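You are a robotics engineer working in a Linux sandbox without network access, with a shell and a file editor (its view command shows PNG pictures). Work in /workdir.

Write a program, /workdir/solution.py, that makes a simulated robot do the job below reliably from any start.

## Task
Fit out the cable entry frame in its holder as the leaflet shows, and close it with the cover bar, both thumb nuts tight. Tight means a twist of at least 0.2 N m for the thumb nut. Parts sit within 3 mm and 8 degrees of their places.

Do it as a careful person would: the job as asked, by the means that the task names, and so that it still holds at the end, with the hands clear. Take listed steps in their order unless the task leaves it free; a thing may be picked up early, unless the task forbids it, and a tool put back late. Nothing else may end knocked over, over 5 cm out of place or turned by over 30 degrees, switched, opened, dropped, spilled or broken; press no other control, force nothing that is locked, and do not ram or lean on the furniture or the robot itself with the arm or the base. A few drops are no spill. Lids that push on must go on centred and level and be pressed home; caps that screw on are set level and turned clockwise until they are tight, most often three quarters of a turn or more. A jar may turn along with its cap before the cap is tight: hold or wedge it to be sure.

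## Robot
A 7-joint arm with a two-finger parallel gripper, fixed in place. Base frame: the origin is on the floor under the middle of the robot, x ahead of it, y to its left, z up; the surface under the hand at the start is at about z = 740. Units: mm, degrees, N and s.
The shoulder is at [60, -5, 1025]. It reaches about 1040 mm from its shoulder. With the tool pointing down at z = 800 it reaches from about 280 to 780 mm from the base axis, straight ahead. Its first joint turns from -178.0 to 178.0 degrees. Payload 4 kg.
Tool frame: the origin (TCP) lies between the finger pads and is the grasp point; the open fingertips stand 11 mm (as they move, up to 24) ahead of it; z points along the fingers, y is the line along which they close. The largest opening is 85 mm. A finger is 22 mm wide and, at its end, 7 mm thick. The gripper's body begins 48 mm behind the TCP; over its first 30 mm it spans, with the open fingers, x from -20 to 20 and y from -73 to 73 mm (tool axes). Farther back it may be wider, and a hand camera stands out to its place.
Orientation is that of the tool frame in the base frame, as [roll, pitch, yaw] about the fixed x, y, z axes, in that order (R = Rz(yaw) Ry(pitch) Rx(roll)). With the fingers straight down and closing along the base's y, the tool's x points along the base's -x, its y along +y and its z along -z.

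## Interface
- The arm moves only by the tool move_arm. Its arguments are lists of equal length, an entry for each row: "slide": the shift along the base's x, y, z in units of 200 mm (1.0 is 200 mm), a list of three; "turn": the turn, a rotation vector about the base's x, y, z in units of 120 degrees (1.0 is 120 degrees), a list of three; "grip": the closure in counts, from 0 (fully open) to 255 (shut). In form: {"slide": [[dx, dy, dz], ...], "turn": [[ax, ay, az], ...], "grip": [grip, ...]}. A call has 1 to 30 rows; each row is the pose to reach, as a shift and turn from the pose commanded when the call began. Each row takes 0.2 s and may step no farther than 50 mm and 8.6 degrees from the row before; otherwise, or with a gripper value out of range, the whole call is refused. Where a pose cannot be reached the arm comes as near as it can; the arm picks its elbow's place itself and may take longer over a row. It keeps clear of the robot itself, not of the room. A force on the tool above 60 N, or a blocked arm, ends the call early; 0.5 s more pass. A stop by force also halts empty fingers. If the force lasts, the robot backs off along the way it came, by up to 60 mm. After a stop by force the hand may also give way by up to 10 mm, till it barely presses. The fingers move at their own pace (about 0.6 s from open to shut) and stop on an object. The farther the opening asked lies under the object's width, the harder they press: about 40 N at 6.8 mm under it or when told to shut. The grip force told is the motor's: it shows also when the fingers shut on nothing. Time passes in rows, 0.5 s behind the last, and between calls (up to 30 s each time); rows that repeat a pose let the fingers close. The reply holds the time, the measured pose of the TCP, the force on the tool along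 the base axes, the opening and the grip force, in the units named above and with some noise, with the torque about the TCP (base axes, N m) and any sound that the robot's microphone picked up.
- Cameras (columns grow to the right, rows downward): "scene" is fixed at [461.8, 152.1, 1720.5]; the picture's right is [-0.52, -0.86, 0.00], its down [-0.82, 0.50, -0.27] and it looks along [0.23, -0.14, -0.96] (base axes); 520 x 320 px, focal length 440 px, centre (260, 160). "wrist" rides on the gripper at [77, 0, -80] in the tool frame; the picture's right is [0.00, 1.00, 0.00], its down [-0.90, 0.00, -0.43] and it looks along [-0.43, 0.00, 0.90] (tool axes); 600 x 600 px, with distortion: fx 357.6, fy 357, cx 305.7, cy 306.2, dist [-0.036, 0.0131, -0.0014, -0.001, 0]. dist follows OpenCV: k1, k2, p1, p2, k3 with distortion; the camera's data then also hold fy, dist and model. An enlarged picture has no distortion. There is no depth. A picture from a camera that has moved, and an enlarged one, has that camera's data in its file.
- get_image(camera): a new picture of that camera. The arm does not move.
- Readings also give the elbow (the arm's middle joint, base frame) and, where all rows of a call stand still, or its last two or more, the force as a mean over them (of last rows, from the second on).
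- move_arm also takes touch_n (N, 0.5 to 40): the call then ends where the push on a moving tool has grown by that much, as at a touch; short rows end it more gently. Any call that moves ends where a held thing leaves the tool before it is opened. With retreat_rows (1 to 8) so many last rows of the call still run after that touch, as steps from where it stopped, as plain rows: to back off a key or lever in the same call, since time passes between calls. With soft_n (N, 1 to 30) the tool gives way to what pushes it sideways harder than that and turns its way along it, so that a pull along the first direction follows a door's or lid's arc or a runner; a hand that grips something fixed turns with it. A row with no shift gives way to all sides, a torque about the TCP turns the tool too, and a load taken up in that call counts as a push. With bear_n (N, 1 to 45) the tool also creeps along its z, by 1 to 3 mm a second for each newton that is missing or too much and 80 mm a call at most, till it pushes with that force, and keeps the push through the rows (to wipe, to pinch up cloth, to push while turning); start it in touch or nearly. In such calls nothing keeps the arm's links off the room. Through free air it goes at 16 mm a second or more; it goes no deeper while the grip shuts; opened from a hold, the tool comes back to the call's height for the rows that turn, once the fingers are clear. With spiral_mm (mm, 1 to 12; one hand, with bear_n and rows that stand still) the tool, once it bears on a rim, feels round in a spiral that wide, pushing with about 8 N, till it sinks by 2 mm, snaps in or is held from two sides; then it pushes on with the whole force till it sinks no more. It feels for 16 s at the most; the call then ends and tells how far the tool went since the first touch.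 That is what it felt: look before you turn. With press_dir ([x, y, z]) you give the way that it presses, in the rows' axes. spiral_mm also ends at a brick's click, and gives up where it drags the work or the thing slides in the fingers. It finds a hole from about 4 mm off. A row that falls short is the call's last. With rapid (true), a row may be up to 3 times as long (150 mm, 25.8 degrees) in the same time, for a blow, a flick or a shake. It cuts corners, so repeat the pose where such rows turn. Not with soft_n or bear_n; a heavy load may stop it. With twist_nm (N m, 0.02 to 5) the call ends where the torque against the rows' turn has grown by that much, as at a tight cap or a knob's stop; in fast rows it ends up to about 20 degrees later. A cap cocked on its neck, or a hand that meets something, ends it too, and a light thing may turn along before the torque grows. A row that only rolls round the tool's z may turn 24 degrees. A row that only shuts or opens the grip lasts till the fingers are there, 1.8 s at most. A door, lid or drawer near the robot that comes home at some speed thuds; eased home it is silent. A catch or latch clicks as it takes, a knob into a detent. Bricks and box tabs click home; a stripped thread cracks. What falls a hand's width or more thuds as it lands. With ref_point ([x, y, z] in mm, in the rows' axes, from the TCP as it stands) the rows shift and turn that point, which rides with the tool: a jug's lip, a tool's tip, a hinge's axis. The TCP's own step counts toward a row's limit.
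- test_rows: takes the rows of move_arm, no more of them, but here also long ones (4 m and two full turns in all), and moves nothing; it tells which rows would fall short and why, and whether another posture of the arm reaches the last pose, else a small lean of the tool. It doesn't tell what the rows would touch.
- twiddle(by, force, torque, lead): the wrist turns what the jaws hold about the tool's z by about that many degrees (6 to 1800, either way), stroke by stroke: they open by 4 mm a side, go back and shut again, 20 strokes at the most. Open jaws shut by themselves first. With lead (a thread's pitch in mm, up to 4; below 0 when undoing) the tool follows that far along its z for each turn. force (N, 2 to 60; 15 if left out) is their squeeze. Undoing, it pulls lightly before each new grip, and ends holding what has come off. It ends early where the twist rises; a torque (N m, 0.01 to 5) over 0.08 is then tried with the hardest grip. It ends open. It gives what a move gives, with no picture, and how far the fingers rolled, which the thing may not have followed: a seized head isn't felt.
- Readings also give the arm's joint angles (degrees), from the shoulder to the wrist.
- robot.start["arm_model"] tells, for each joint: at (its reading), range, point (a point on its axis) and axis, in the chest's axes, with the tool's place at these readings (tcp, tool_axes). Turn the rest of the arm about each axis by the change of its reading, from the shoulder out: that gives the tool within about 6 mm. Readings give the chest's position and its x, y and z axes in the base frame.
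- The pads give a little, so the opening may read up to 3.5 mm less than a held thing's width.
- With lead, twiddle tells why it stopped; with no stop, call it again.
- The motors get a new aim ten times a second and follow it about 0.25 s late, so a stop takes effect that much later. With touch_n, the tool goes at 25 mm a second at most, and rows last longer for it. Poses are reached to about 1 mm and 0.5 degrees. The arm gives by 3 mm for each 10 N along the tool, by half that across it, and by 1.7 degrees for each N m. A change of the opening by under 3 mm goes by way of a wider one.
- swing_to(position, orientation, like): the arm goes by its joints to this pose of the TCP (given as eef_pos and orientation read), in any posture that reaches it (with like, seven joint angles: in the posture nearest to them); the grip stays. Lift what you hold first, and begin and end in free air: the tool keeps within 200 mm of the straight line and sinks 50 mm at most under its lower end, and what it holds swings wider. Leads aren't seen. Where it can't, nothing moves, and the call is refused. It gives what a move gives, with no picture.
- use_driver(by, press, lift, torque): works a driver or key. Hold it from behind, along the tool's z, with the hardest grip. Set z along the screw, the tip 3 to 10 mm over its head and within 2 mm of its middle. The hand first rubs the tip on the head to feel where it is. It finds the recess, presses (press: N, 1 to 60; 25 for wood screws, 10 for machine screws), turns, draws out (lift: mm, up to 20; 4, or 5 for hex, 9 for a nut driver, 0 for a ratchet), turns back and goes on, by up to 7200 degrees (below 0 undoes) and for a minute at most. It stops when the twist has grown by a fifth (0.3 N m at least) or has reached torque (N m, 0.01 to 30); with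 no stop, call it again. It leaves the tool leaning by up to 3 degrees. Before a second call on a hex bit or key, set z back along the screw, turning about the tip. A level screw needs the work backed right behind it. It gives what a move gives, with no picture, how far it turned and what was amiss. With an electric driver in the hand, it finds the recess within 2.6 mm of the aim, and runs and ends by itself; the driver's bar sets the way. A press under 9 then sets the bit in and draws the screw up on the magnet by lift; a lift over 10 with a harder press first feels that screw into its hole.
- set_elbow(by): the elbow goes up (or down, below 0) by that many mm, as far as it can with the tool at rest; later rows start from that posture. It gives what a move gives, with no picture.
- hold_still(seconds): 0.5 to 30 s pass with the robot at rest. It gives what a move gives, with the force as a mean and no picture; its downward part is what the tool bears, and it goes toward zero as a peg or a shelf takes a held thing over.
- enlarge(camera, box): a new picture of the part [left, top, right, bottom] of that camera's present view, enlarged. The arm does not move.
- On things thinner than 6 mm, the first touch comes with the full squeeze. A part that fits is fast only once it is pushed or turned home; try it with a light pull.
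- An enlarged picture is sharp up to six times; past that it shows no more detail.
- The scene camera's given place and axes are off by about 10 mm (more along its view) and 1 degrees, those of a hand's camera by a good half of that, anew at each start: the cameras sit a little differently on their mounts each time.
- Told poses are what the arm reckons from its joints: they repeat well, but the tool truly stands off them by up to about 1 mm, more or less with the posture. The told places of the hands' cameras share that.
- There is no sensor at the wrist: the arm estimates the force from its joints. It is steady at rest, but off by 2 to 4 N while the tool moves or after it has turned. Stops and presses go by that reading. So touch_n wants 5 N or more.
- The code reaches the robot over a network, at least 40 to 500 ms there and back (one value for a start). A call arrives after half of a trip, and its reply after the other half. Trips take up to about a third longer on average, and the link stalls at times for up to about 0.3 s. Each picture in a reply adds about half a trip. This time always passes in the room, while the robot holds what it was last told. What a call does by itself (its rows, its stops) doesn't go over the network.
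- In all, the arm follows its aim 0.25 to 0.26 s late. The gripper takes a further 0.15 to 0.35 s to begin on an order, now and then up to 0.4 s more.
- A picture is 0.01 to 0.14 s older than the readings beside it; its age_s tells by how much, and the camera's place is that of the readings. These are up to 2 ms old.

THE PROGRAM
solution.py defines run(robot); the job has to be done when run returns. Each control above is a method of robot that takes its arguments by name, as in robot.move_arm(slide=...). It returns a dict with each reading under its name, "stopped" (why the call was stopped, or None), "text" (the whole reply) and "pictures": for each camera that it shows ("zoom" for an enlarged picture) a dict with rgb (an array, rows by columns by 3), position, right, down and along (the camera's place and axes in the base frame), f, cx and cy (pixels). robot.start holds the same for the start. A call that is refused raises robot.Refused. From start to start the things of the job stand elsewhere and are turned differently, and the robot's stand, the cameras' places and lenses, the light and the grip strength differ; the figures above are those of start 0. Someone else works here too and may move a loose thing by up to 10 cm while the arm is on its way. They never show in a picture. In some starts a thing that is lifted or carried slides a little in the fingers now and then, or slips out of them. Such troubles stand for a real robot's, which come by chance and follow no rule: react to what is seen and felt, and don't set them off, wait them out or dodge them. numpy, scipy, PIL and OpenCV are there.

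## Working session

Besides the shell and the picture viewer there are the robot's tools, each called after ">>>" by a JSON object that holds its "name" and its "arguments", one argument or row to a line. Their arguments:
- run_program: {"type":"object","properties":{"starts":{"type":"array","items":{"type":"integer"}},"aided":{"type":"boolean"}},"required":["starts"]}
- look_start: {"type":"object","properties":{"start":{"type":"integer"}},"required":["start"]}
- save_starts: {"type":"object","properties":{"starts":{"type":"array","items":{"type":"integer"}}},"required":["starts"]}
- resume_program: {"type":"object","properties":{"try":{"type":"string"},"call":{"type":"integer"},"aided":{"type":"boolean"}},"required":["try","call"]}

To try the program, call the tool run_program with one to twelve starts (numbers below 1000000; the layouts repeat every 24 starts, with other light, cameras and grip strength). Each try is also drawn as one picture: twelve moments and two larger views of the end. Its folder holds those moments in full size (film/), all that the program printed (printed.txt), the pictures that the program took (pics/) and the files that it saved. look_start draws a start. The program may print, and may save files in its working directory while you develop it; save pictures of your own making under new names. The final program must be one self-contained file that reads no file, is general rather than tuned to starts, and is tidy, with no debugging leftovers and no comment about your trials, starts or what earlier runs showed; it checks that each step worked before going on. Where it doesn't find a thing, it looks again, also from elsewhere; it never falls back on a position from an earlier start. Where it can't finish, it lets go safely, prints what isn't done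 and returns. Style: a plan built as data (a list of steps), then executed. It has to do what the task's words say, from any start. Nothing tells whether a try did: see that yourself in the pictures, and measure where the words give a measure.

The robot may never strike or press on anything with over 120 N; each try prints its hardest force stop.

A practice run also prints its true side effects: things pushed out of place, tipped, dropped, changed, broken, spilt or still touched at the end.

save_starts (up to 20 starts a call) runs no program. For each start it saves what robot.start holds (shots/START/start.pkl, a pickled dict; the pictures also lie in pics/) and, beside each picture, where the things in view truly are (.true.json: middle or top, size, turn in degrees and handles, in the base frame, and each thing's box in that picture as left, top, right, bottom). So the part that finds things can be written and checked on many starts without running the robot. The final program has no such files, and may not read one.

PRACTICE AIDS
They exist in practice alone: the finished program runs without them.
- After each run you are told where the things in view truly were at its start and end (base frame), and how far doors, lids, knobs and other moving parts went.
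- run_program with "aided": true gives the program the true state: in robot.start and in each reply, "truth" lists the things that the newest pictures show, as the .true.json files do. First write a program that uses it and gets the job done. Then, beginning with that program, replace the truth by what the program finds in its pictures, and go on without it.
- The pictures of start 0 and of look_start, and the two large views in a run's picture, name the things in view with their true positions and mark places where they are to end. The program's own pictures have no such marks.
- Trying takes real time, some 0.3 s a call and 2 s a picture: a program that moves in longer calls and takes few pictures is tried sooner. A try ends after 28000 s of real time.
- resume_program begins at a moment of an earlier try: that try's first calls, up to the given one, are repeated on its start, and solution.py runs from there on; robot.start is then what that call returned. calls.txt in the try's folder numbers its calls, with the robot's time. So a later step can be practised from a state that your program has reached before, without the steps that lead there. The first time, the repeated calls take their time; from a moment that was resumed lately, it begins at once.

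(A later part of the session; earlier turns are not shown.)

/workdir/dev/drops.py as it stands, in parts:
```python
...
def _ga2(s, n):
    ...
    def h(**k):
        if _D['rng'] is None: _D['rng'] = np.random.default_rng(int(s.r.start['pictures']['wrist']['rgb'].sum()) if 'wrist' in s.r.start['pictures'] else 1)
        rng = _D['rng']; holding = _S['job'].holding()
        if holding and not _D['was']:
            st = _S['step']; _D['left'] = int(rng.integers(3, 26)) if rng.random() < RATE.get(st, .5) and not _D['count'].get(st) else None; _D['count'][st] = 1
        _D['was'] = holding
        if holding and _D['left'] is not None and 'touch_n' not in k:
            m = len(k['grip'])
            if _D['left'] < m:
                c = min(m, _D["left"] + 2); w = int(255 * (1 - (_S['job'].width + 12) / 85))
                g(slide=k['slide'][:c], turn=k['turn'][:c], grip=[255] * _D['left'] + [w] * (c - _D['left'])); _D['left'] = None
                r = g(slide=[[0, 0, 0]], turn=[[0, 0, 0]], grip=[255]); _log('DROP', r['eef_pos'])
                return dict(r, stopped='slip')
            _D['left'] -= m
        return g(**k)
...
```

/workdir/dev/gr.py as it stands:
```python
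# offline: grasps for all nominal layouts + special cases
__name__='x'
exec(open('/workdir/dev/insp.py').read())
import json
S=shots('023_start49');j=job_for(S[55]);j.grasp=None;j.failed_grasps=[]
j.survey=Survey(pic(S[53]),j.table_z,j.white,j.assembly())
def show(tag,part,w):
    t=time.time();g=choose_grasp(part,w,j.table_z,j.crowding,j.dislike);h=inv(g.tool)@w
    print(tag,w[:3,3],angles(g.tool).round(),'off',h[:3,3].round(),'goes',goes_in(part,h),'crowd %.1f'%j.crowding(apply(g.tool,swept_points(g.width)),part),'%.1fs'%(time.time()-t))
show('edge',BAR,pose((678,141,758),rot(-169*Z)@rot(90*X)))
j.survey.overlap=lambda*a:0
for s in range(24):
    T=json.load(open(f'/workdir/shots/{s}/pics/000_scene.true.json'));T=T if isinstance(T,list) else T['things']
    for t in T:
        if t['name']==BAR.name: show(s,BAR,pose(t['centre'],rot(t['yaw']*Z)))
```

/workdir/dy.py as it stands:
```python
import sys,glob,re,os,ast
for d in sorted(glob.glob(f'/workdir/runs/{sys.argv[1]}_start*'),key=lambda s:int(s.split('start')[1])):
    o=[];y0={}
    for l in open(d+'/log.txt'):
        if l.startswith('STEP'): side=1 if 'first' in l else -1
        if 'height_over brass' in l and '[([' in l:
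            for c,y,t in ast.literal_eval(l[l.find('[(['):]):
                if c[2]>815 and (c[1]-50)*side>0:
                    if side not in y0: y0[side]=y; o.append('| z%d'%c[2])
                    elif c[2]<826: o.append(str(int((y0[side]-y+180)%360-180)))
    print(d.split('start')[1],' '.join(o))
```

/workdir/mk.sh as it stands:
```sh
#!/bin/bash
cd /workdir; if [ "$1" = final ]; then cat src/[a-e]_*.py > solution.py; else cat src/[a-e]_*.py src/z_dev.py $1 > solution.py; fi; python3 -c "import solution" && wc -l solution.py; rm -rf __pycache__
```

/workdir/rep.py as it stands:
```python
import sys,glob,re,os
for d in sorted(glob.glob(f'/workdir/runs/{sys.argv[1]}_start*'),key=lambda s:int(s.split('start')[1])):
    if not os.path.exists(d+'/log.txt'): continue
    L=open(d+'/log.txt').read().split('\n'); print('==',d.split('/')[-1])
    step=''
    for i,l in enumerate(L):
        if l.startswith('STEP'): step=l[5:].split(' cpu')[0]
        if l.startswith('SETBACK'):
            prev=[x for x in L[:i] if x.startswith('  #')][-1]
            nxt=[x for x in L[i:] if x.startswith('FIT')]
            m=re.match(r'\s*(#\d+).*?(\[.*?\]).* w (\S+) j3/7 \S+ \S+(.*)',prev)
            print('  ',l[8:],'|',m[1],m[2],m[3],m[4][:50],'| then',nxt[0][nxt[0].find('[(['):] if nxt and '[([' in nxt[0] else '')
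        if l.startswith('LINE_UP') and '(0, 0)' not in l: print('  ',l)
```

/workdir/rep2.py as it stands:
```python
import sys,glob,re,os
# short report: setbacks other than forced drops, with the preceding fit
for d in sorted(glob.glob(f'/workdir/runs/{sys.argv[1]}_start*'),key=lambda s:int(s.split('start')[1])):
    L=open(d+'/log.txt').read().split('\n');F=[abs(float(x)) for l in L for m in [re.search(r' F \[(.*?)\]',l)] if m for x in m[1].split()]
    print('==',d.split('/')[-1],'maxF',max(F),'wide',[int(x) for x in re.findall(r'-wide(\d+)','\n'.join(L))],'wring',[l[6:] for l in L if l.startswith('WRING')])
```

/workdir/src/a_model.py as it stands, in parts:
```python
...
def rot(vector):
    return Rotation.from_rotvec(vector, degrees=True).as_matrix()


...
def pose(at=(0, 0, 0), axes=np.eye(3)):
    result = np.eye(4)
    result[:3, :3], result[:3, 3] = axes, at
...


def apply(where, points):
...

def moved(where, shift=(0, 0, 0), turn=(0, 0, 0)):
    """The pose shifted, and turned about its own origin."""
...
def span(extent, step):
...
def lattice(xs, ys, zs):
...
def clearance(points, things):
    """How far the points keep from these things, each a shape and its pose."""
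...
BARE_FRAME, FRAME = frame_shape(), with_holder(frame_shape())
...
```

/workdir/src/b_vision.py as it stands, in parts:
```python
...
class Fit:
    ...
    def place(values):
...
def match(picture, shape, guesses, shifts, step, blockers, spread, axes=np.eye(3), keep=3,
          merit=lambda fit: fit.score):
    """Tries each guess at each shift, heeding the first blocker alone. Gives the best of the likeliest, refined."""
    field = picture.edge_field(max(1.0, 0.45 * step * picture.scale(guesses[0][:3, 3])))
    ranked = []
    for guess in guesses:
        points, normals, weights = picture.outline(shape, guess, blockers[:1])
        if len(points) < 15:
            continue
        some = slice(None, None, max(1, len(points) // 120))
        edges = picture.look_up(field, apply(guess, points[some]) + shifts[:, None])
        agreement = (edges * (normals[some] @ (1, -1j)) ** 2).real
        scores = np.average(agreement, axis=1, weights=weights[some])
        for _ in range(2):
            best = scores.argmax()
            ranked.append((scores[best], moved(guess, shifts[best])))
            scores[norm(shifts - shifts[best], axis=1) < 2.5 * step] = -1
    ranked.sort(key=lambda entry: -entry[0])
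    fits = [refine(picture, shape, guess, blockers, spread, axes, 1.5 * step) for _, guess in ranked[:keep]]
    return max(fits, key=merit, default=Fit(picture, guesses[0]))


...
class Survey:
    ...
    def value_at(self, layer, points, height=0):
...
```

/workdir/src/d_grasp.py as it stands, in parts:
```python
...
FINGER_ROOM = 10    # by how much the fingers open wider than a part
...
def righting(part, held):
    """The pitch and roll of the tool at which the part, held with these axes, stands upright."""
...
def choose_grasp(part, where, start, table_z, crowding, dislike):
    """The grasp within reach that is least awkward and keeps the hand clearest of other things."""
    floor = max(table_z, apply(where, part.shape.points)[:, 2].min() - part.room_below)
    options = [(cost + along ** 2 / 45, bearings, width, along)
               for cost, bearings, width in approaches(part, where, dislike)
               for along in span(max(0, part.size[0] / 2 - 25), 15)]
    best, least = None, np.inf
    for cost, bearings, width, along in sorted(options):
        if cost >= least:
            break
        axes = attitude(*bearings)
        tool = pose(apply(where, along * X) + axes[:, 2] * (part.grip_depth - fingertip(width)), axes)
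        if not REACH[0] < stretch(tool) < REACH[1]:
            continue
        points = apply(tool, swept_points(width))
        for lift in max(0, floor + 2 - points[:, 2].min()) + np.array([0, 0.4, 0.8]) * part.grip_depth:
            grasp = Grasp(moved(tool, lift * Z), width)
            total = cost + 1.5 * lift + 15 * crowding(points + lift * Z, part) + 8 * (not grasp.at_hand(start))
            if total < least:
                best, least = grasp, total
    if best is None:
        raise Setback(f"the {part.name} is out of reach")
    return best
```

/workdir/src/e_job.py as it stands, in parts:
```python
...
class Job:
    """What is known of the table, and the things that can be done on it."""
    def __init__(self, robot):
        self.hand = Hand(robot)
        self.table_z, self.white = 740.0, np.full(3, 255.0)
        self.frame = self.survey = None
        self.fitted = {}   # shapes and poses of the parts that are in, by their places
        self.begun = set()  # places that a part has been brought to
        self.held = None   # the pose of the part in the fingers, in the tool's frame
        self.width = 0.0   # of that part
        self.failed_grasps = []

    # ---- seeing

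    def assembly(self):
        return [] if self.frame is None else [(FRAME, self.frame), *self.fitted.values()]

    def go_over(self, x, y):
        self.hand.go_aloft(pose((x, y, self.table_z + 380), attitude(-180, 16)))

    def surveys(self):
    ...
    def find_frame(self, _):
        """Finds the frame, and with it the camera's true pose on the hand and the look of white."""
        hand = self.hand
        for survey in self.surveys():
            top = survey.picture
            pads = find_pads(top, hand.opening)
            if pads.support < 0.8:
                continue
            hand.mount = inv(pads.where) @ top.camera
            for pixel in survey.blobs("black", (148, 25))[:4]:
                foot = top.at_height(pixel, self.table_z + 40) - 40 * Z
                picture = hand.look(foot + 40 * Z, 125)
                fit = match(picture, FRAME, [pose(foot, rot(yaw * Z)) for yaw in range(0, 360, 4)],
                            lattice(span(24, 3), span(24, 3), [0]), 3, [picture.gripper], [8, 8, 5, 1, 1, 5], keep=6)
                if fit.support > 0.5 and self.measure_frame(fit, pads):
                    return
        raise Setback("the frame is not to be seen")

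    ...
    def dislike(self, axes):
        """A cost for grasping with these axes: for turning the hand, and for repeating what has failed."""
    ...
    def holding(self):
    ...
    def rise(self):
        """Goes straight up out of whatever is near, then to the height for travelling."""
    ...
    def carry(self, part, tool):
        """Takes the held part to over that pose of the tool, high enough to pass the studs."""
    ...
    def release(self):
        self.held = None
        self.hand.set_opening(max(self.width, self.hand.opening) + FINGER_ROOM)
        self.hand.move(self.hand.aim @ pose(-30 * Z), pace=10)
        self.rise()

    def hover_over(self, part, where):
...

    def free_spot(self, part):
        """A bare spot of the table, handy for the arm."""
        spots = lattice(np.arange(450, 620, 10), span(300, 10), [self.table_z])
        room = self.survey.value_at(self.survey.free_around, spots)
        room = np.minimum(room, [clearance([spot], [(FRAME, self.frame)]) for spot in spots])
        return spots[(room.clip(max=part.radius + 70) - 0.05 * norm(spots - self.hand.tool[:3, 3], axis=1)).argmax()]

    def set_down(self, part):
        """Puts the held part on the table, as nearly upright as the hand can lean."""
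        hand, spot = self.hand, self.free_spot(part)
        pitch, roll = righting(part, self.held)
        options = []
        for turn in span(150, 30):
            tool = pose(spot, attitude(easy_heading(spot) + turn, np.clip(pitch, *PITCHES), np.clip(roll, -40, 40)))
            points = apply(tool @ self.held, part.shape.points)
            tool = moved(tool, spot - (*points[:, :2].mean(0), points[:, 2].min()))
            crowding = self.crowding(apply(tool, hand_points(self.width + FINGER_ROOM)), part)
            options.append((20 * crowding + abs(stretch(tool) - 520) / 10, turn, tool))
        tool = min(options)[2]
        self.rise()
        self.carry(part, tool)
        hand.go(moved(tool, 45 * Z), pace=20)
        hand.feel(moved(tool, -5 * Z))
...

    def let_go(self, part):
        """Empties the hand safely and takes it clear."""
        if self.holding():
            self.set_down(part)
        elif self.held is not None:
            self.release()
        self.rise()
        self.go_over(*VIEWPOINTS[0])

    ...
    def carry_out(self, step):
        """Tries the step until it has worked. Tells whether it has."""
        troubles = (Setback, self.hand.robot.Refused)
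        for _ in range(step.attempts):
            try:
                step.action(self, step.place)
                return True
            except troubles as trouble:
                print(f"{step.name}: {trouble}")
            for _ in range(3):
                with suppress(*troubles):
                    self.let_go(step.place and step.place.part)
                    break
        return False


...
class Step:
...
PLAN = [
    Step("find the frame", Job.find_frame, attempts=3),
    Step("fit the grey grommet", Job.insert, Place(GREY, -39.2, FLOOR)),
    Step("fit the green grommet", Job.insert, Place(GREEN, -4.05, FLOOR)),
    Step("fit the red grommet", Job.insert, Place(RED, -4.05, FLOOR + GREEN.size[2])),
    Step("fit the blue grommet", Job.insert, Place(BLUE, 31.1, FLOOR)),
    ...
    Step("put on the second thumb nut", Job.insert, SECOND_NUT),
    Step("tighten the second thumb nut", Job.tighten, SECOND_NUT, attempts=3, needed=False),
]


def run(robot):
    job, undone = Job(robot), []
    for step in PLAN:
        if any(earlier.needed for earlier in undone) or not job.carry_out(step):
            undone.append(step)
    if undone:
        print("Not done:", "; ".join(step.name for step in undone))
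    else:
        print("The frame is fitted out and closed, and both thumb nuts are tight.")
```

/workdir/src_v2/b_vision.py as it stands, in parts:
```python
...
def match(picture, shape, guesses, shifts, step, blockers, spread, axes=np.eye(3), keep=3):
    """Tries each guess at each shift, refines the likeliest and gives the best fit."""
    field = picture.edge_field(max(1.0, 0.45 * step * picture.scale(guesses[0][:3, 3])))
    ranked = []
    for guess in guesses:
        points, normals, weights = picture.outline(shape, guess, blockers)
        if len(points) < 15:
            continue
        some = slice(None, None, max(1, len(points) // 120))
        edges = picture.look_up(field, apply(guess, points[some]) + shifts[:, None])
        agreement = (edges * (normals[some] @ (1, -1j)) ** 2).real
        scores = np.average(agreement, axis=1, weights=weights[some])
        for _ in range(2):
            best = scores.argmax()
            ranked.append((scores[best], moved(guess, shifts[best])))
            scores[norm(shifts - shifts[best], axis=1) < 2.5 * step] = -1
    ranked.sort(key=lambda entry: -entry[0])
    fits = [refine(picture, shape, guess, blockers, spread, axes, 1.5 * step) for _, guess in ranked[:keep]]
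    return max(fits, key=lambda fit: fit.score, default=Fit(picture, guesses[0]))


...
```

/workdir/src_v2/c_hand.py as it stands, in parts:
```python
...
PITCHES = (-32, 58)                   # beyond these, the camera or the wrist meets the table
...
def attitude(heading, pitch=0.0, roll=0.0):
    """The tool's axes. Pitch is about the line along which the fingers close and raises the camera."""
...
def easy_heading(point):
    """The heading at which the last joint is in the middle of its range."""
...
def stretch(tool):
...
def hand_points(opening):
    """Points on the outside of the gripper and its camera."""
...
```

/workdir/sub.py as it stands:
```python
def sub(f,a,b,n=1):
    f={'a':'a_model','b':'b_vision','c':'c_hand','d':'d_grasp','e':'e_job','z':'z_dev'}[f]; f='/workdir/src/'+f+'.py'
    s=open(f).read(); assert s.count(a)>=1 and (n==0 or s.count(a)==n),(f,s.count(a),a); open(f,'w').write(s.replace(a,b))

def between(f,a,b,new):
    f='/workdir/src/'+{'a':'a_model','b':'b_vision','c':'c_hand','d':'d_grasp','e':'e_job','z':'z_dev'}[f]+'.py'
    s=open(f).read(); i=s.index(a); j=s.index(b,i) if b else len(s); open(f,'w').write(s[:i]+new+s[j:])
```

```bash
cd /workdir && python3 - <<'EOF'
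from sub import *
sub('d','8 * (not grasp.at_hand','12 * (not grasp.at_hand')
EOF
sed -i 's/g=choose_grasp(part,w,j.table_z/g=choose_grasp(part,w,pose(),j.table_z/' dev/gr.py; python3 dev/gr.py | awk 'NR<4 || /False/ || /^16/'; awk 'length>115 {print FILENAME": "FNR": "length}' src/[a-e]*.py; python3 -m pyflakes --version 2>&1 | head -1; ./mk.sh
```

```text
edge [678. 141. 758.] [-169.   -0.   -0.] off [30.  0. 16.] goes False crowd 0.0 4.1s
0 [761. 258. 761.] [-61.  -0.   8.] off [-0. -0. 16.] goes True crowd 0.0 0.4s
1 [835. 280. 761.] [-60.  -0.  20.] off [ 0. -1. 20.] goes False crowd 0.0 0.6s
16 [832. 207. 761.] [-127.   24.    0.] off [-0.  0. 17.] goes False crowd 0.0 0.7s
19 [799. 301. 761.] [-85.  -0.  16.] off [ 0. -1. 19.] goes False crowd 0.0 0.4s
src/b_vision.py: 167: 116
src/e_job.py: 66: 117
src/e_job.py: 251: 117
src/e_job.py: 259: 116
python3.13: No module named pyflakes
1479 solution.py
```

>>> {"name": "run_program", "arguments": {
  "starts": [73,91,59,60,61,62,63,64,65,66],
  "aided": true
}}

```text
start 73: the program ran to its end; ended at 966 s after 292 calls; force stops 0; side effects: none; picture: runs/025_start73/film.png
truly, at the start (base frame, mm): large grey grommet middle [542.0, 95.0, 761.0], turned -118.0 degrees; large blue grommet middle [554.0, -4.0, 761.0], turned -61.0 degrees; small green grommet middle [698.0, 198.0, 750.0], turned -85.0 degrees; small red grommet middle [592.0, -212.0, 750.0], turned -77.0 degrees; cover bar middle [835.0, 280.0, 761.0], turned -60.0 degrees; thumb nut middle [749.0, -135.0, 755.0], turned -97.0 degrees; thumb nut middle [742.0, -191.0, 755.0], turned -97.0 degrees; entry frame middle [690.0, 50.0, 790.0], turned -90.0 degrees
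truly, at the end (base frame, mm): large grey grommet middle [691.0, 90.0, 785.0], turned -90.0 degrees; large blue grommet middle [690.0, 20.0, 785.0], turned -90.0 degrees; small green grommet middle [690.0, 55.0, 774.0], turned -90.0 degrees; small red grommet middle [690.0, 55.0, 795.0], turned -90.0 degrees; cover bar middle [690.0, 50.0, 811.0], turned -90.0 degrees; thumb nut middle [690.0, -16.0, 824.0], turned -122.0 degrees; thumb nut middle [690.0, 116.0, 824.0], turned -124.0 degrees; entry frame middle [690.0, 50.0, 790.0], turned -90.0 degrees; nut board middle [745.0, -163.0, 748.0], turned -97.0 degrees; leaflet middle [962.0, -47.0, 873.0], turned -106.0 degrees; bar rest middle [835.0, 280.0, 748.0], turned -60.0 degrees
fit the cover bar: the cover bar needs another grasp
The frame is fitted out and closed, and both thumb nuts are tight.

start 91: the program ran to its end; ended at 945 s after 293 calls; force stops 0; side effects: none; picture: runs/025_start91/film.png
truly, at the start (base frame, mm): large grey grommet middle [582.0, 155.0, 761.0], turned -80.0 degrees; large blue grommet middle [616.0, -119.0, 761.0], turned -90.0 degrees; small green grommet middle [573.0, 238.0, 750.0], turned -72.0 degrees; small red grommet middle [531.0, -104.0, 750.0], turned -57.0 degrees; cover bar middle [799.0, 301.0, 761.0], turned -85.0 degrees; thumb nut middle [746.0, -168.0, 755.0], turned -99.0 degrees; thumb nut middle [737.0, -224.0, 755.0], turned -99.0 degrees; nut board middle [741.0, -196.0, 748.0], turned -99.0 degrees
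truly, at the end (base frame, mm): large grey grommet middle [690.0, 89.0, 785.0], turned -91.0 degrees; large blue grommet middle [690.0, 19.0, 785.0], turned -91.0 degrees; small green grommet middle [690.0, 54.0, 774.0], turned 90.0 degrees; small red grommet middle [690.0, 54.0, 795.0], turned -90.0 degrees; cover bar middle [690.0, 50.0, 811.0], turned 90.0 degrees; thumb nut middle [690.0, 116.0, 824.0], turned -123.0 degrees; thumb nut middle [690.0, -16.0, 824.0], turned -129.0 degrees; entry frame middle [690.0, 50.0, 790.0], turned -90.0 degrees; nut board middle [741.0, -196.0, 748.0], turned -99.0 degrees; bar rest middle [799.0, 301.0, 748.0], turned -85.0 degrees; leaflet middle [1028.0, -41.0, 873.0], turned -88.0 degrees
fit the green grommet: the small green grommet is not in the fingers
fit the cover bar: the cover bar needs another grasp
The frame is fitted out and closed, and both thumb nuts are tight.

start 59: the program ran to its end; ended at 859 s after 261 calls; force stops 0; side effects: none; picture: runs/025_start59/film.png
truly, at the start (base frame, mm): large grey grommet middle [559.0, 162.0, 761.0], turned -124.0 degrees; large blue grommet middle [580.0, -32.0, 761.0], turned -127.0 degrees; small green grommet middle [622.0, 274.0, 750.0], turned -107.0 degrees; small red grommet middle [553.0, -206.0, 750.0], turned -71.0 degrees; cover bar middle [764.0, 194.0, 761.0], turned -73.0 degrees; thumb nut middle [789.0, -8.0, 755.0], turned -88.0 degrees; thumb nut middle [791.0, -64.0, 755.0], turned -88.0 degrees; entry frame middle [690.0, 50.0, 790.0], turned -90.0 degrees; nut board middle [790.0, -36.0, 748.0], turned -88.0 degrees
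truly, at the end (base frame, mm): large grey grommet middle [690.0, 88.0, 785.0], turned -90.0 degrees; large blue grommet middle [690.0, 19.0, 785.0], turned -90.0 degrees; small green grommet middle [690.0, 54.0, 774.0], turned -90.0 degrees; small red grommet middle [690.0, 54.0, 795.0], turned -90.0 degrees; cover bar middle [690.0, 49.0, 811.0], turned -90.0 degrees; thumb nut middle [690.0, -16.0, 824.0], turned -82.0 degrees; thumb nut middle [690.0, 116.0, 824.0], turned -69.0 degrees; entry frame middle [690.0, 50.0, 790.0], turned -90.0 degrees; nut board middle [790.0, -36.0, 748.0], turned -88.0 degrees; bar rest middle [764.0, 194.0, 748.0], turned -73.0 degrees; leaflet middle [980.0, 134.0, 873.0], turned -89.0 degrees
The frame is fitted out and closed, and both thumb nuts are tight.

start 60: the program ran to its end; ended at 1066 s after 347 calls; force stops 0; side effects: none; picture: runs/025_start60/film.png
truly, at the start (base frame, mm): large grey grommet middle [615.0, 172.0, 761.0], turned -83.0 degrees; large blue grommet middle [573.0, -70.0, 761.0], turned -86.0 degrees; small green grommet middle [594.0, 242.0, 750.0], turned -82.0 degrees; small red grommet middle [639.0, -104.0, 750.0], turned -101.0 degrees; cover bar middle [823.0, 150.0, 761.0], turned -91.0 degrees; thumb nut middle [699.0, -133.0, 755.0], turned -85.0 degrees; thumb nut middle [705.0, -189.0, 755.0], turned -85.0 degrees; nut board middle [702.0, -161.0, 748.0], turned -85.0 degrees; entry frame middle [690.0, 50.0, 790.0], turned -90.0 degrees
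truly, at the end (base frame, mm): large grey grommet middle [690.0, 88.0, 785.0], turned -90.0 degrees; large blue grommet middle [690.0, 18.0, 785.0], turned 90.0 degrees; small green grommet middle [690.0, 53.0, 774.0], turned -91.0 degrees; small red grommet middle [690.0, 53.0, 795.0], turned -91.0 degrees; cover bar middle [690.0, 50.0, 811.0], turned -90.0 degrees; thumb nut middle [690.0, 116.0, 824.0], turned -109.0 degrees; thumb nut middle [690.0, -16.0, 824.0], turned -157.0 degrees; entry frame middle [690.0, 50.0, 790.0], turned -90.0 degrees; nut board middle [702.0, -161.0, 748.0], turned -85.0 degrees; bar rest middle [823.0, 150.0, 748.0], turned -91.0 degrees; leaflet middle [1006.0, -21.0, 873.0], turned -83.0 degrees
fit the blue grommet: the large blue grommet is not in the fingers
fit the blue grommet: the large blue grommet is not in the fingers
fit the blue grommet: the large blue grommet needs another grasp
put on the first thumb nut: the thumb nut is not in the fingers
put on the second thumb nut: the thumb nut needs another grasp
The frame is fitted out and closed, and both thumb nuts are tight.

start 61: the program ran to its end; ended at 851 s after 246 calls; force stops 0; side effects: none; picture: runs/025_start61/film.png
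truly, at the start (base frame, mm): large grey grommet middle [683.0, 243.0, 761.0], turned -112.0 degrees; large blue grommet middle [562.0, -20.0, 761.0], turned -81.0 degrees; small green grommet middle [585.0, 191.0, 750.0], turned -97.0 degrees; small red grommet middle [524.0, -172.0, 750.0], turned -94.0 degrees; cover bar middle [779.0, 265.0, 761.0], turned -91.0 degrees; thumb nut middle [731.0, -144.0, 755.0], turned -69.0 degrees; thumb nut middle [751.0, -197.0, 755.0], turned -69.0 degrees; entry frame middle [690.0, 50.0, 790.0], turned -90.0 degrees
truly, at the end (base frame, mm): large grey grommet middle [690.0, 88.0, 785.0], turned -91.0 degrees; large blue grommet middle [690.0, 18.0, 785.0], turned -90.0 degrees; small green grommet middle [690.0, 54.0, 774.0], turned -90.0 degrees; small red grommet middle [690.0, 54.0, 795.0], turned -90.0 degrees; cover bar middle [690.0, 50.0, 811.0], turned -90.0 degrees; thumb nut middle [690.0, 116.0, 824.0], turned -98.0 degrees; thumb nut middle [690.0, -16.0, 824.0], turned -96.0 degrees; entry frame middle [690.0, 50.0, 790.0], turned -90.0 degrees; nut board middle [741.0, -170.0, 748.0], turned -69.0 degrees; leaflet middle [961.0, -61.0, 873.0], turned -73.0 degrees
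The frame is fitted out and closed, and both thumb nuts are tight.

start 62: the program ran to its end; ended at 898 s after 245 calls; force stops 0; side effects: none; picture: runs/025_start62/film.png
truly, at the start (base frame, mm): large grey grommet middle [602.0, 80.0, 761.0], turned -94.0 degrees; large blue grommet middle [570.0, -119.0, 761.0], turned -114.0 degrees; small green grommet middle [687.0, 282.0, 750.0], turned -86.0 degrees; small red grommet middle [669.0, -231.0, 750.0], turned -122.0 degrees; cover bar middle [773.0, 250.0, 761.0], turned -76.0 degrees; thumb nut middle [787.0, -42.0, 755.0], turned -95.0 degrees; thumb nut middle [782.0, -98.0, 755.0], turned -95.0 degrees; entry frame middle [690.0, 50.0, 790.0], turned -90.0 degrees
truly, at the end (base frame, mm): large grey grommet middle [690.0, 89.0, 785.0], turned -90.0 degrees; large blue grommet middle [690.0, 19.0, 785.0], turned -90.0 degrees; small green grommet middle [690.0, 54.0, 774.0], turned -90.0 degrees; small red grommet middle [690.0, 54.0, 795.0], turned -90.0 degrees; cover bar middle [690.0, 49.0, 811.0], turned -90.0 degrees; thumb nut middle [690.0, -16.0, 824.0], turned -95.0 degrees; thumb nut middle [690.0, 116.0, 824.0], turned -128.0 degrees; entry frame middle [690.0, 50.0, 790.0], turned -90.0 degrees; nut board middle [785.0, -70.0, 748.0], turned -95.0 degrees; leaflet middle [954.0, -29.0, 873.0], turned -82.0 degrees; bar rest middle [773.0, 250.0, 748.0], turned -76.0 degrees
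The frame is fitted out and closed, and both thumb nuts are tight.

start 63: the program ran to its end; ended at 952 s after 246 calls; force stops 0; side effects: none; picture: runs/025_start63/film.png
truly, at the start (base frame, mm): large grey grommet middle [594.0, 209.0, 761.0], turned -85.0 degrees; large blue grommet middle [646.0, -140.0, 761.0], turned -84.0 degrees; small green grommet middle [552.0, 322.0, 750.0], turned -105.0 degrees; small red grommet middle [556.0, -198.0, 750.0], turned -68.0 degrees; cover bar middle [751.0, 218.0, 761.0], turned -62.0 degrees; thumb nut middle [717.0, -174.0, 755.0], turned -53.0 degrees; thumb nut middle [751.0, -219.0, 755.0], turned -53.0 degrees; entry frame middle [690.0, 50.0, 790.0], turned -90.0 degrees
truly, at the end (base frame, mm): large grey grommet middle [690.0, 88.0, 785.0], turned -90.0 degrees; large blue grommet middle [689.0, 18.0, 785.0], turned -90.0 degrees; small green grommet middle [690.0, 54.0, 774.0], turned -91.0 degrees; small red grommet middle [690.0, 53.0, 795.0], turned -90.0 degrees; cover bar middle [690.0, 49.0, 811.0], turned -90.0 degrees; thumb nut middle [690.0, 116.0, 824.0], turned -69.0 degrees; thumb nut middle [690.0, -16.0, 824.0], turned -96.0 degrees; entry frame middle [690.0, 50.0, 790.0], turned -90.0 degrees; nut board middle [734.0, -197.0, 748.0], turned -53.0 degrees; bar rest middle [751.0, 218.0, 748.0], turned -62.0 degrees; leaflet middle [1007.0, 27.0, 873.0], turned -103.0 degrees
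The frame is fitted out and closed, and both thumb nuts are tight.

start 64: the program ran to its end; ended at 939 s after 266 calls; force stops 0; side effects: none; picture: runs/025_start64/film.png
truly, at the start (base frame, mm): large grey grommet middle [708.0, 201.0, 761.0], turned -94.0 degrees; large blue grommet middle [598.0, 6.0, 761.0], turned -69.0 degrees; small green grommet middle [644.0, 337.0, 750.0], turned -67.0 degrees; small red grommet middle [609.0, -189.0, 750.0], turned -130.0 degrees; cover bar middle [832.0, 207.0, 761.0], turned -127.0 degrees; thumb nut middle [733.0, -120.0, 755.0], turned -119.0 degrees; thumb nut middle [706.0, -169.0, 755.0], turned -119.0 degrees
truly, at the end (base frame, mm): large grey grommet middle [690.0, 89.0, 785.0], turned -90.0 degrees; large blue grommet middle [690.0, 19.0, 785.0], turned -90.0 degrees; small green grommet middle [690.0, 54.0, 774.0], turned -90.0 degrees; small red grommet middle [690.0, 53.0, 795.0], turned -90.0 degrees; cover bar middle [691.0, 49.0, 811.0], turned -90.0 degrees; thumb nut middle [690.0, 116.0, 824.0], turned -144.0 degrees; thumb nut middle [690.0, -16.0, 824.0], turned -146.0 degrees; entry frame middle [690.0, 50.0, 790.0], turned -90.0 degrees; nut board middle [720.0, -144.0, 748.0], turned -119.0 degrees; bar rest middle [832.0, 207.0, 748.0], turned -127.0 degrees; leaflet middle [1042.0, 126.0, 873.0], turned -94.0 degrees
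fit the cover bar: the cover bar needs another grasp
The frame is fitted out and closed, and both thumb nuts are tight.

start 65: the program ran to its end; ended at 874 s after 260 calls; force stops 0; side effects: none; picture: runs/025_start65/film.png
truly, at the start (base frame, mm): large grey grommet middle [525.0, 157.0, 761.0], turned -73.0 degrees; large blue grommet middle [572.0, -48.0, 761.0], turned -62.0 degrees; small green grommet middle [576.0, 302.0, 750.0], turned -71.0 degrees; small red grommet middle [607.0, -143.0, 750.0], turned -113.0 degrees; cover bar middle [711.0, 280.0, 761.0], turned -111.0 degrees; thumb nut middle [752.0, -113.0, 755.0], turned -107.0 degrees; thumb nut middle [736.0, -167.0, 755.0], turned -107.0 degrees; entry frame middle [690.0, 50.0, 790.0], turned -90.0 degrees
truly, at the end (base frame, mm): large grey grommet middle [690.0, 89.0, 785.0], turned -90.0 degrees; large blue grommet middle [690.0, 19.0, 785.0], turned -90.0 degrees; small green grommet middle [690.0, 54.0, 774.0], turned -90.0 degrees; small red grommet middle [690.0, 54.0, 795.0], turned -90.0 degrees; cover bar middle [690.0, 49.0, 811.0], turned -90.0 degrees; thumb nut middle [690.0, 116.0, 824.0], turned -141.0 degrees; thumb nut middle [690.0, -16.0, 824.0], turned -133.0 degrees; entry frame middle [690.0, 50.0, 790.0], turned -90.0 degrees; nut board middle [744.0, -140.0, 748.0], turned -107.0 degrees; leaflet middle [946.0, 49.0, 873.0], turned -82.0 degrees; bar rest middle [711.0, 280.0, 748.0], turned -111.0 degrees
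The frame is fitted out and closed, and both thumb nuts are tight.

start 66: the program ran to its end; ended at 892 s after 249 calls; force stops 0; side effects: none; picture: runs/025_start66/film.png
truly, at the start (base frame, mm): large grey grommet middle [512.0, 184.0, 761.0], turned -121.0 degrees; large blue grommet middle [592.0, -88.0, 761.0], turned -79.0 degrees; small green grommet middle [637.0, 305.0, 750.0], turned -72.0 degrees; small red grommet middle [628.0, -176.0, 750.0], turned -114.0 degrees; cover bar middle [738.0, 304.0, 761.0], turned -54.0 degrees; thumb nut middle [715.0, -179.0, 755.0], turned -99.0 degrees; thumb nut middle [707.0, -234.0, 755.0], turned -99.0 degrees; entry frame middle [690.0, 50.0, 790.0], turned -90.0 degrees; bar rest middle [738.0, 304.0, 748.0], turned -54.0 degrees
truly, at the end (base frame, mm): large grey grommet middle [690.0, 89.0, 785.0], turned -90.0 degrees; large blue grommet middle [690.0, 19.0, 785.0], turned -90.0 degrees; small green grommet middle [690.0, 54.0, 774.0], turned -90.0 degrees; small red grommet middle [690.0, 54.0, 795.0], turned -90.0 degrees; cover bar middle [690.0, 50.0, 811.0], turned -90.0 degrees; thumb nut middle [690.0, 116.0, 824.0], turned -128.0 degrees; thumb nut middle [690.0, -16.0, 824.0], turned -131.0 degrees; entry frame middle [690.0, 50.0, 790.0], turned -90.0 degrees; nut board middle [711.0, -207.0, 748.0], turned -99.0 degrees; bar rest middle [738.0, 304.0, 748.0], turned -54.0 degrees; leaflet middle [1004.0, -37.0, 873.0], turned -104.0 degrees
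The frame is fitted out and closed, and both thumb nuts are tight.
```

```bash
cd /workdir; cp -r src src_v3; python3 rep2.py 025; python3 dy.py 025 | cut -c1-150; python3 rep.py 025 | grep -v "^==" | cut -c1-200; grep -h -B3 "SETBACK.*fingers" runs/025_start60/log.txt | cut -c1-200 | head -9
```

```text
== 025_start59 maxF 5.5 wide [] wring ['1.00 grip 26', '1.00 grip 26']
== 025_start60 maxF 9.0 wide [] wring ['1.00 grip 25', '1.00 grip 25']
== 025_start61 maxF 6.5 wide [] wring ['1.00 grip 29', '1.00 grip 30']
== 025_start62 maxF 6.7 wide [] wring ['1.00 grip 32', '1.00 grip 33']
== 025_start63 maxF 6.4 wide [55, 65, 48, 56] wring ['1.00 grip 32', '1.00 grip 32']
== 025_start64 maxF 5.5 wide [117] wring ['1.00 grip 34', '1.00 grip 34']
== 025_start65 maxF 7.3 wide [] wring ['1.00 grip 29', '1.00 grip 29']
== 025_start66 maxF 4.9 wide [] wring ['1.00 grip 37', '1.00 grip 37']
== 025_start73 maxF 3.9 wide [] wring ['1.00 grip 26', '1.00 grip 26']
== 025_start91 maxF 4.3 wide [] wring ['1.00 grip 36', '1.00 grip 36']
59 | z830 26 | z830 26
60 | z830 24 | z830 23
61 | z830 29 | z830 26
62 | z830 20 | z830 29
63 | z830 24 | z830 28
64 | z830 28 | z830 28
65 | z830 28 | z830 27
66 | z830 32 | z830 31
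73 | z830 26 | z830 25
91 | z830 22 | z830 28
   the large blue grommet is not in the fingers | #98 [573.5, -70.0, 890.8] 0.0  heard: thud | then [([575.0, -70.0, 761.0], -86.0, 0)]
   the large blue grommet is not in the fingers | #112 [574.7, -69.7, 890.4] 0.0  stopped in row 6: the held thing left the tool; t | then [([577.0, -110.0, 761.0], 94.0, 90)]
   the large blue grommet needs another grasp | #126 [576.6, -103.2, 890.3] 19.9  | then [([520.0, 1.0, 761.0], 90.0, 180)]
   the thumb nut is not in the fingers | #198 [704.8, -189.5, 801.3] 0.0  stopped in row 1: the held thing left the tool; t | then [([699.0, -133.0, 755.0], -85.0, 0), ([710.0, -191.0, 759.0], -83.0, 
   the thumb nut needs another grasp | #283 [710.1, -190.7, 890.2] 25.7  | then [([690.0, 116.0, 824.0], -109.0, 0), ([599.0, -229.0, 747.0], -134.0, 0)]
   the cover bar needs another grasp | #131 [829.5, 200.0, 889.9] 20.0  | then [([609.0, 301.0, 745.0], -121.0, 0)]
   the cover bar needs another grasp | #122 [820.0, 275.4, 889.0] 22.4  | then [([610.0, 300.0, 745.0], -61.0, 0)]
   the small green grommet is not in the fingers | #47 [573.4, 237.9, 769.0] 0.0  | then [([559.0, 171.0, 750.0], -60.0, 0)]
   the cover bar needs another grasp | #139 [785.5, 279.5, 891.2] 22.1  | then [([497.0, 78.0, 745.0], 131.0, 0)]
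  #96 move  t 213.1 [573.1, -70.1, 775.5] [-86.2   0.1  -0. ] F [-0.   2.7  2. ] Tz -0.01 w 19.9 j3/7 -2 99
  #97 move  t 214.7 [573.4, -69.6, 799.7] [-86.2   0.1  -0. ] F [0.8 2.2 0.7] Tz -0.25 w 19.9 j3/7 -2 99
  #98 move  t 216.5 [573.5, -70.0, 890.8] [-86.2   0.1  -0. ] F [-0.2  1.4  0.5] Tz -0.14 w 0.0 j3/7 -3 99 heard: thud
SETBACK the large blue grommet is not in the fingers
--
  #110 move  t 245.8 [575.5, -70.2, 775.1] [-86.4  -0.    0.3] F [ 1.7 -0.7  0.8] Tz -0.08 w 19.9 j3/7 -2 99
  #111 move  t 247.4 [574.6, -69.8, 799.8] [-86.4   0.    0.2] F [-0.7 -0.1 -0.8] Tz -0.09 w 19.9 j3/7 -3 99
  #112 move  t 249.7 [574.7, -69.7, 890.4] [-86.4   0.    0.2] F [1.4 0.1 0.9] Tz -0.04 w 0.0 j3/7 -2 100 stopped in row 6: the held thing left the tool; the commanded pose is now t
SETBACK the large blue grommet is not in the fingers
```

View /workdir/runs/025_start60/film.png

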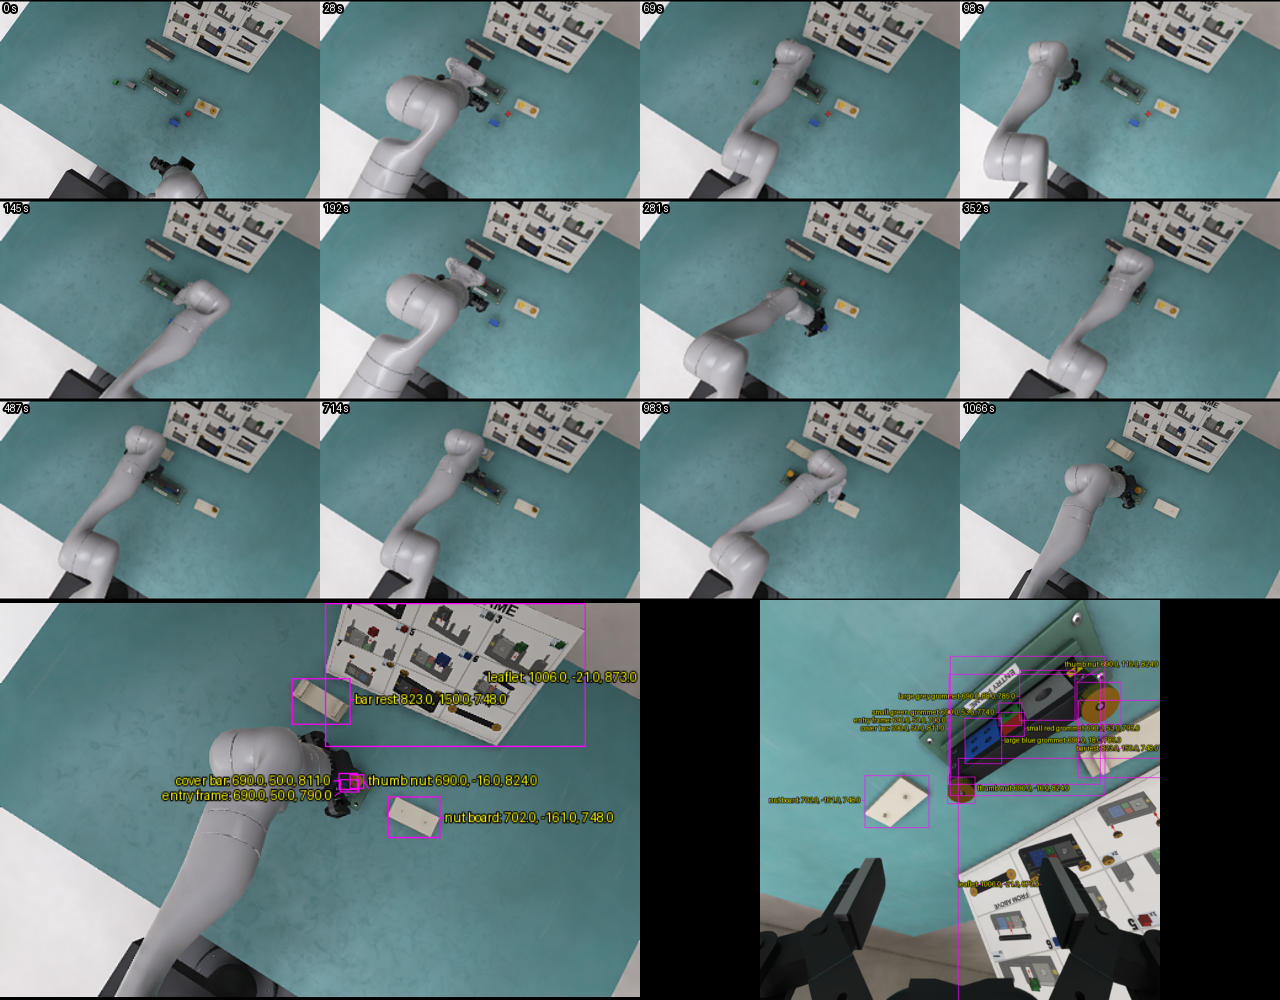

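```bash
cd /workdir && python3 - <<'EOF'
from sub import *
between('e','    def free_spot','        self.rise()\n        self.carry(part, tool)','''    def free_spot(self, part):
        """A bare spot of the table, handy for the arm."""
        spots = lattice(np.arange(450, 620, 10), span(300, 10), [self.table_z])
        room = np.minimum(self.survey.value_at(self.survey.free_around, spots),
                          [clearance([spot], [(FRAME, self.frame)]) for spot in spots])
        way = norm(spots - self.hand.tool[:3, 3], axis=1)
        return spots[(room.clip(max=part.radius + 70) - 0.05 * way).argmax()]

    def set_down(self, part):
        """Puts the held part on the table, as nearly upright as the hand can lean."""
        hand, spot = self.hand, self.free_spot(part)
        lean = np.clip(righting(part, self.held), (PITCHES[0], -40), (PITCHES[1], 40))
        options = []
        for turn in span(150, 30):
            tool = pose(spot, attitude(easy_heading(spot) + turn, *lean))
            points = apply(tool @ self.held, part.shape.points)
            tool = moved(tool, spot - (*points[:, :2].mean(0), points[:, 2].min()))
            crowding = self.crowding(apply(tool, hand_points(self.width + FINGER_ROOM)), part)
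            strain = max(0, abs(stretch(tool) - 520) - 100)
            options.append((20 * crowding + 0.2 * strain + self.dislike(tool[:3, :3]), turn, tool))
        tool = min(options)[2]
''')
sub('e','''                fit = match(picture, FRAME, [pose(foot, rot(yaw * Z)) for yaw in range(0, 360, 4)],
                            lattice(span(24, 3), span(24, 3), [0]), 3, [picture.gripper], [8, 8, 5, 1, 1, 5], keep=6)
''','''                guesses = [pose(foot, rot(yaw * Z)) for yaw in range(0, 360, 4)]
                fit = match(picture, FRAME, guesses, lattice(span(24, 3), span(24, 3), [0]), 3,
                            [picture.gripper], [8, 8, 5, 1, 1, 5], keep=6)
''')
sub('b','''"""Tries each guess at each shift, heeding the first blocker alone. Gives the best of the likeliest, refined."""''',
'''"""Tries each guess at each shift, refines the likeliest and gives the best fit.

    Blockers are things that may hide the shape; the rough search heeds only the first, the gripper.
    """''')
sub('e','''    def let_go(self, part):
        """Empties the hand safely and takes it clear."""
        if self.holding():
            self.set_down(part)''','''    def let_go(self, place):
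        """Empties the hand safely and takes it clear."""
        if self.holding():
            self.set_down(place.part)''')
sub('e','self.let_go(step.place and step.place.part)','self.let_go(step.place)')
sub('e','troubles = (Setback, self.hand.robot.Refused)','troubles = (Setback, self.hand.robot.Refused, ArithmeticError, np.linalg.LinAlgError)')
sub('e','''SECOND_NUT, attempts=3, needed=False),
''','''SECOND_NUT, attempts=3, needed=False),
    Step("take the hand clear", Job.let_go, attempts=2),
''')
between('e','def run(robot):',None,'''def run(robot):
    job, undone = Job(robot), []
    for step in PLAN:
        blocked = step.place and any(earlier.needed for earlier in undone)
        if blocked or not job.carry_out(step):
            undone.append(step)
    if undone:
        print("Not done:", "; ".join(step.name for step in undone))
    else:
        print("The frame is fitted out and closed, and both thumb nuts are tight.")
''')
between('e','        self.fitted = {} ','    # ---- seeing','''        self.fitted = {}    # shapes and poses of the parts that are in, by their places
        self.begun = set()  # places that a part has been brought to
        self.held = None    # the pose of the part in the fingers, in the tool's frame
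        self.width = 0.0    # of that part, between the fingers
        self.failed_grasps = []

''')
EOF
sed -i 's/rng.integers(3, 26)/rng.integers(1, 18)/; s/^RATE = .*/RATE = {1: .6, 2: .6, 3: .6, 4: .6, 5: 1, 6: .8, 8: .8}/' dev/drops.py; ./mk.sh dev/drops.py
```

```text
1513 solution.py
```

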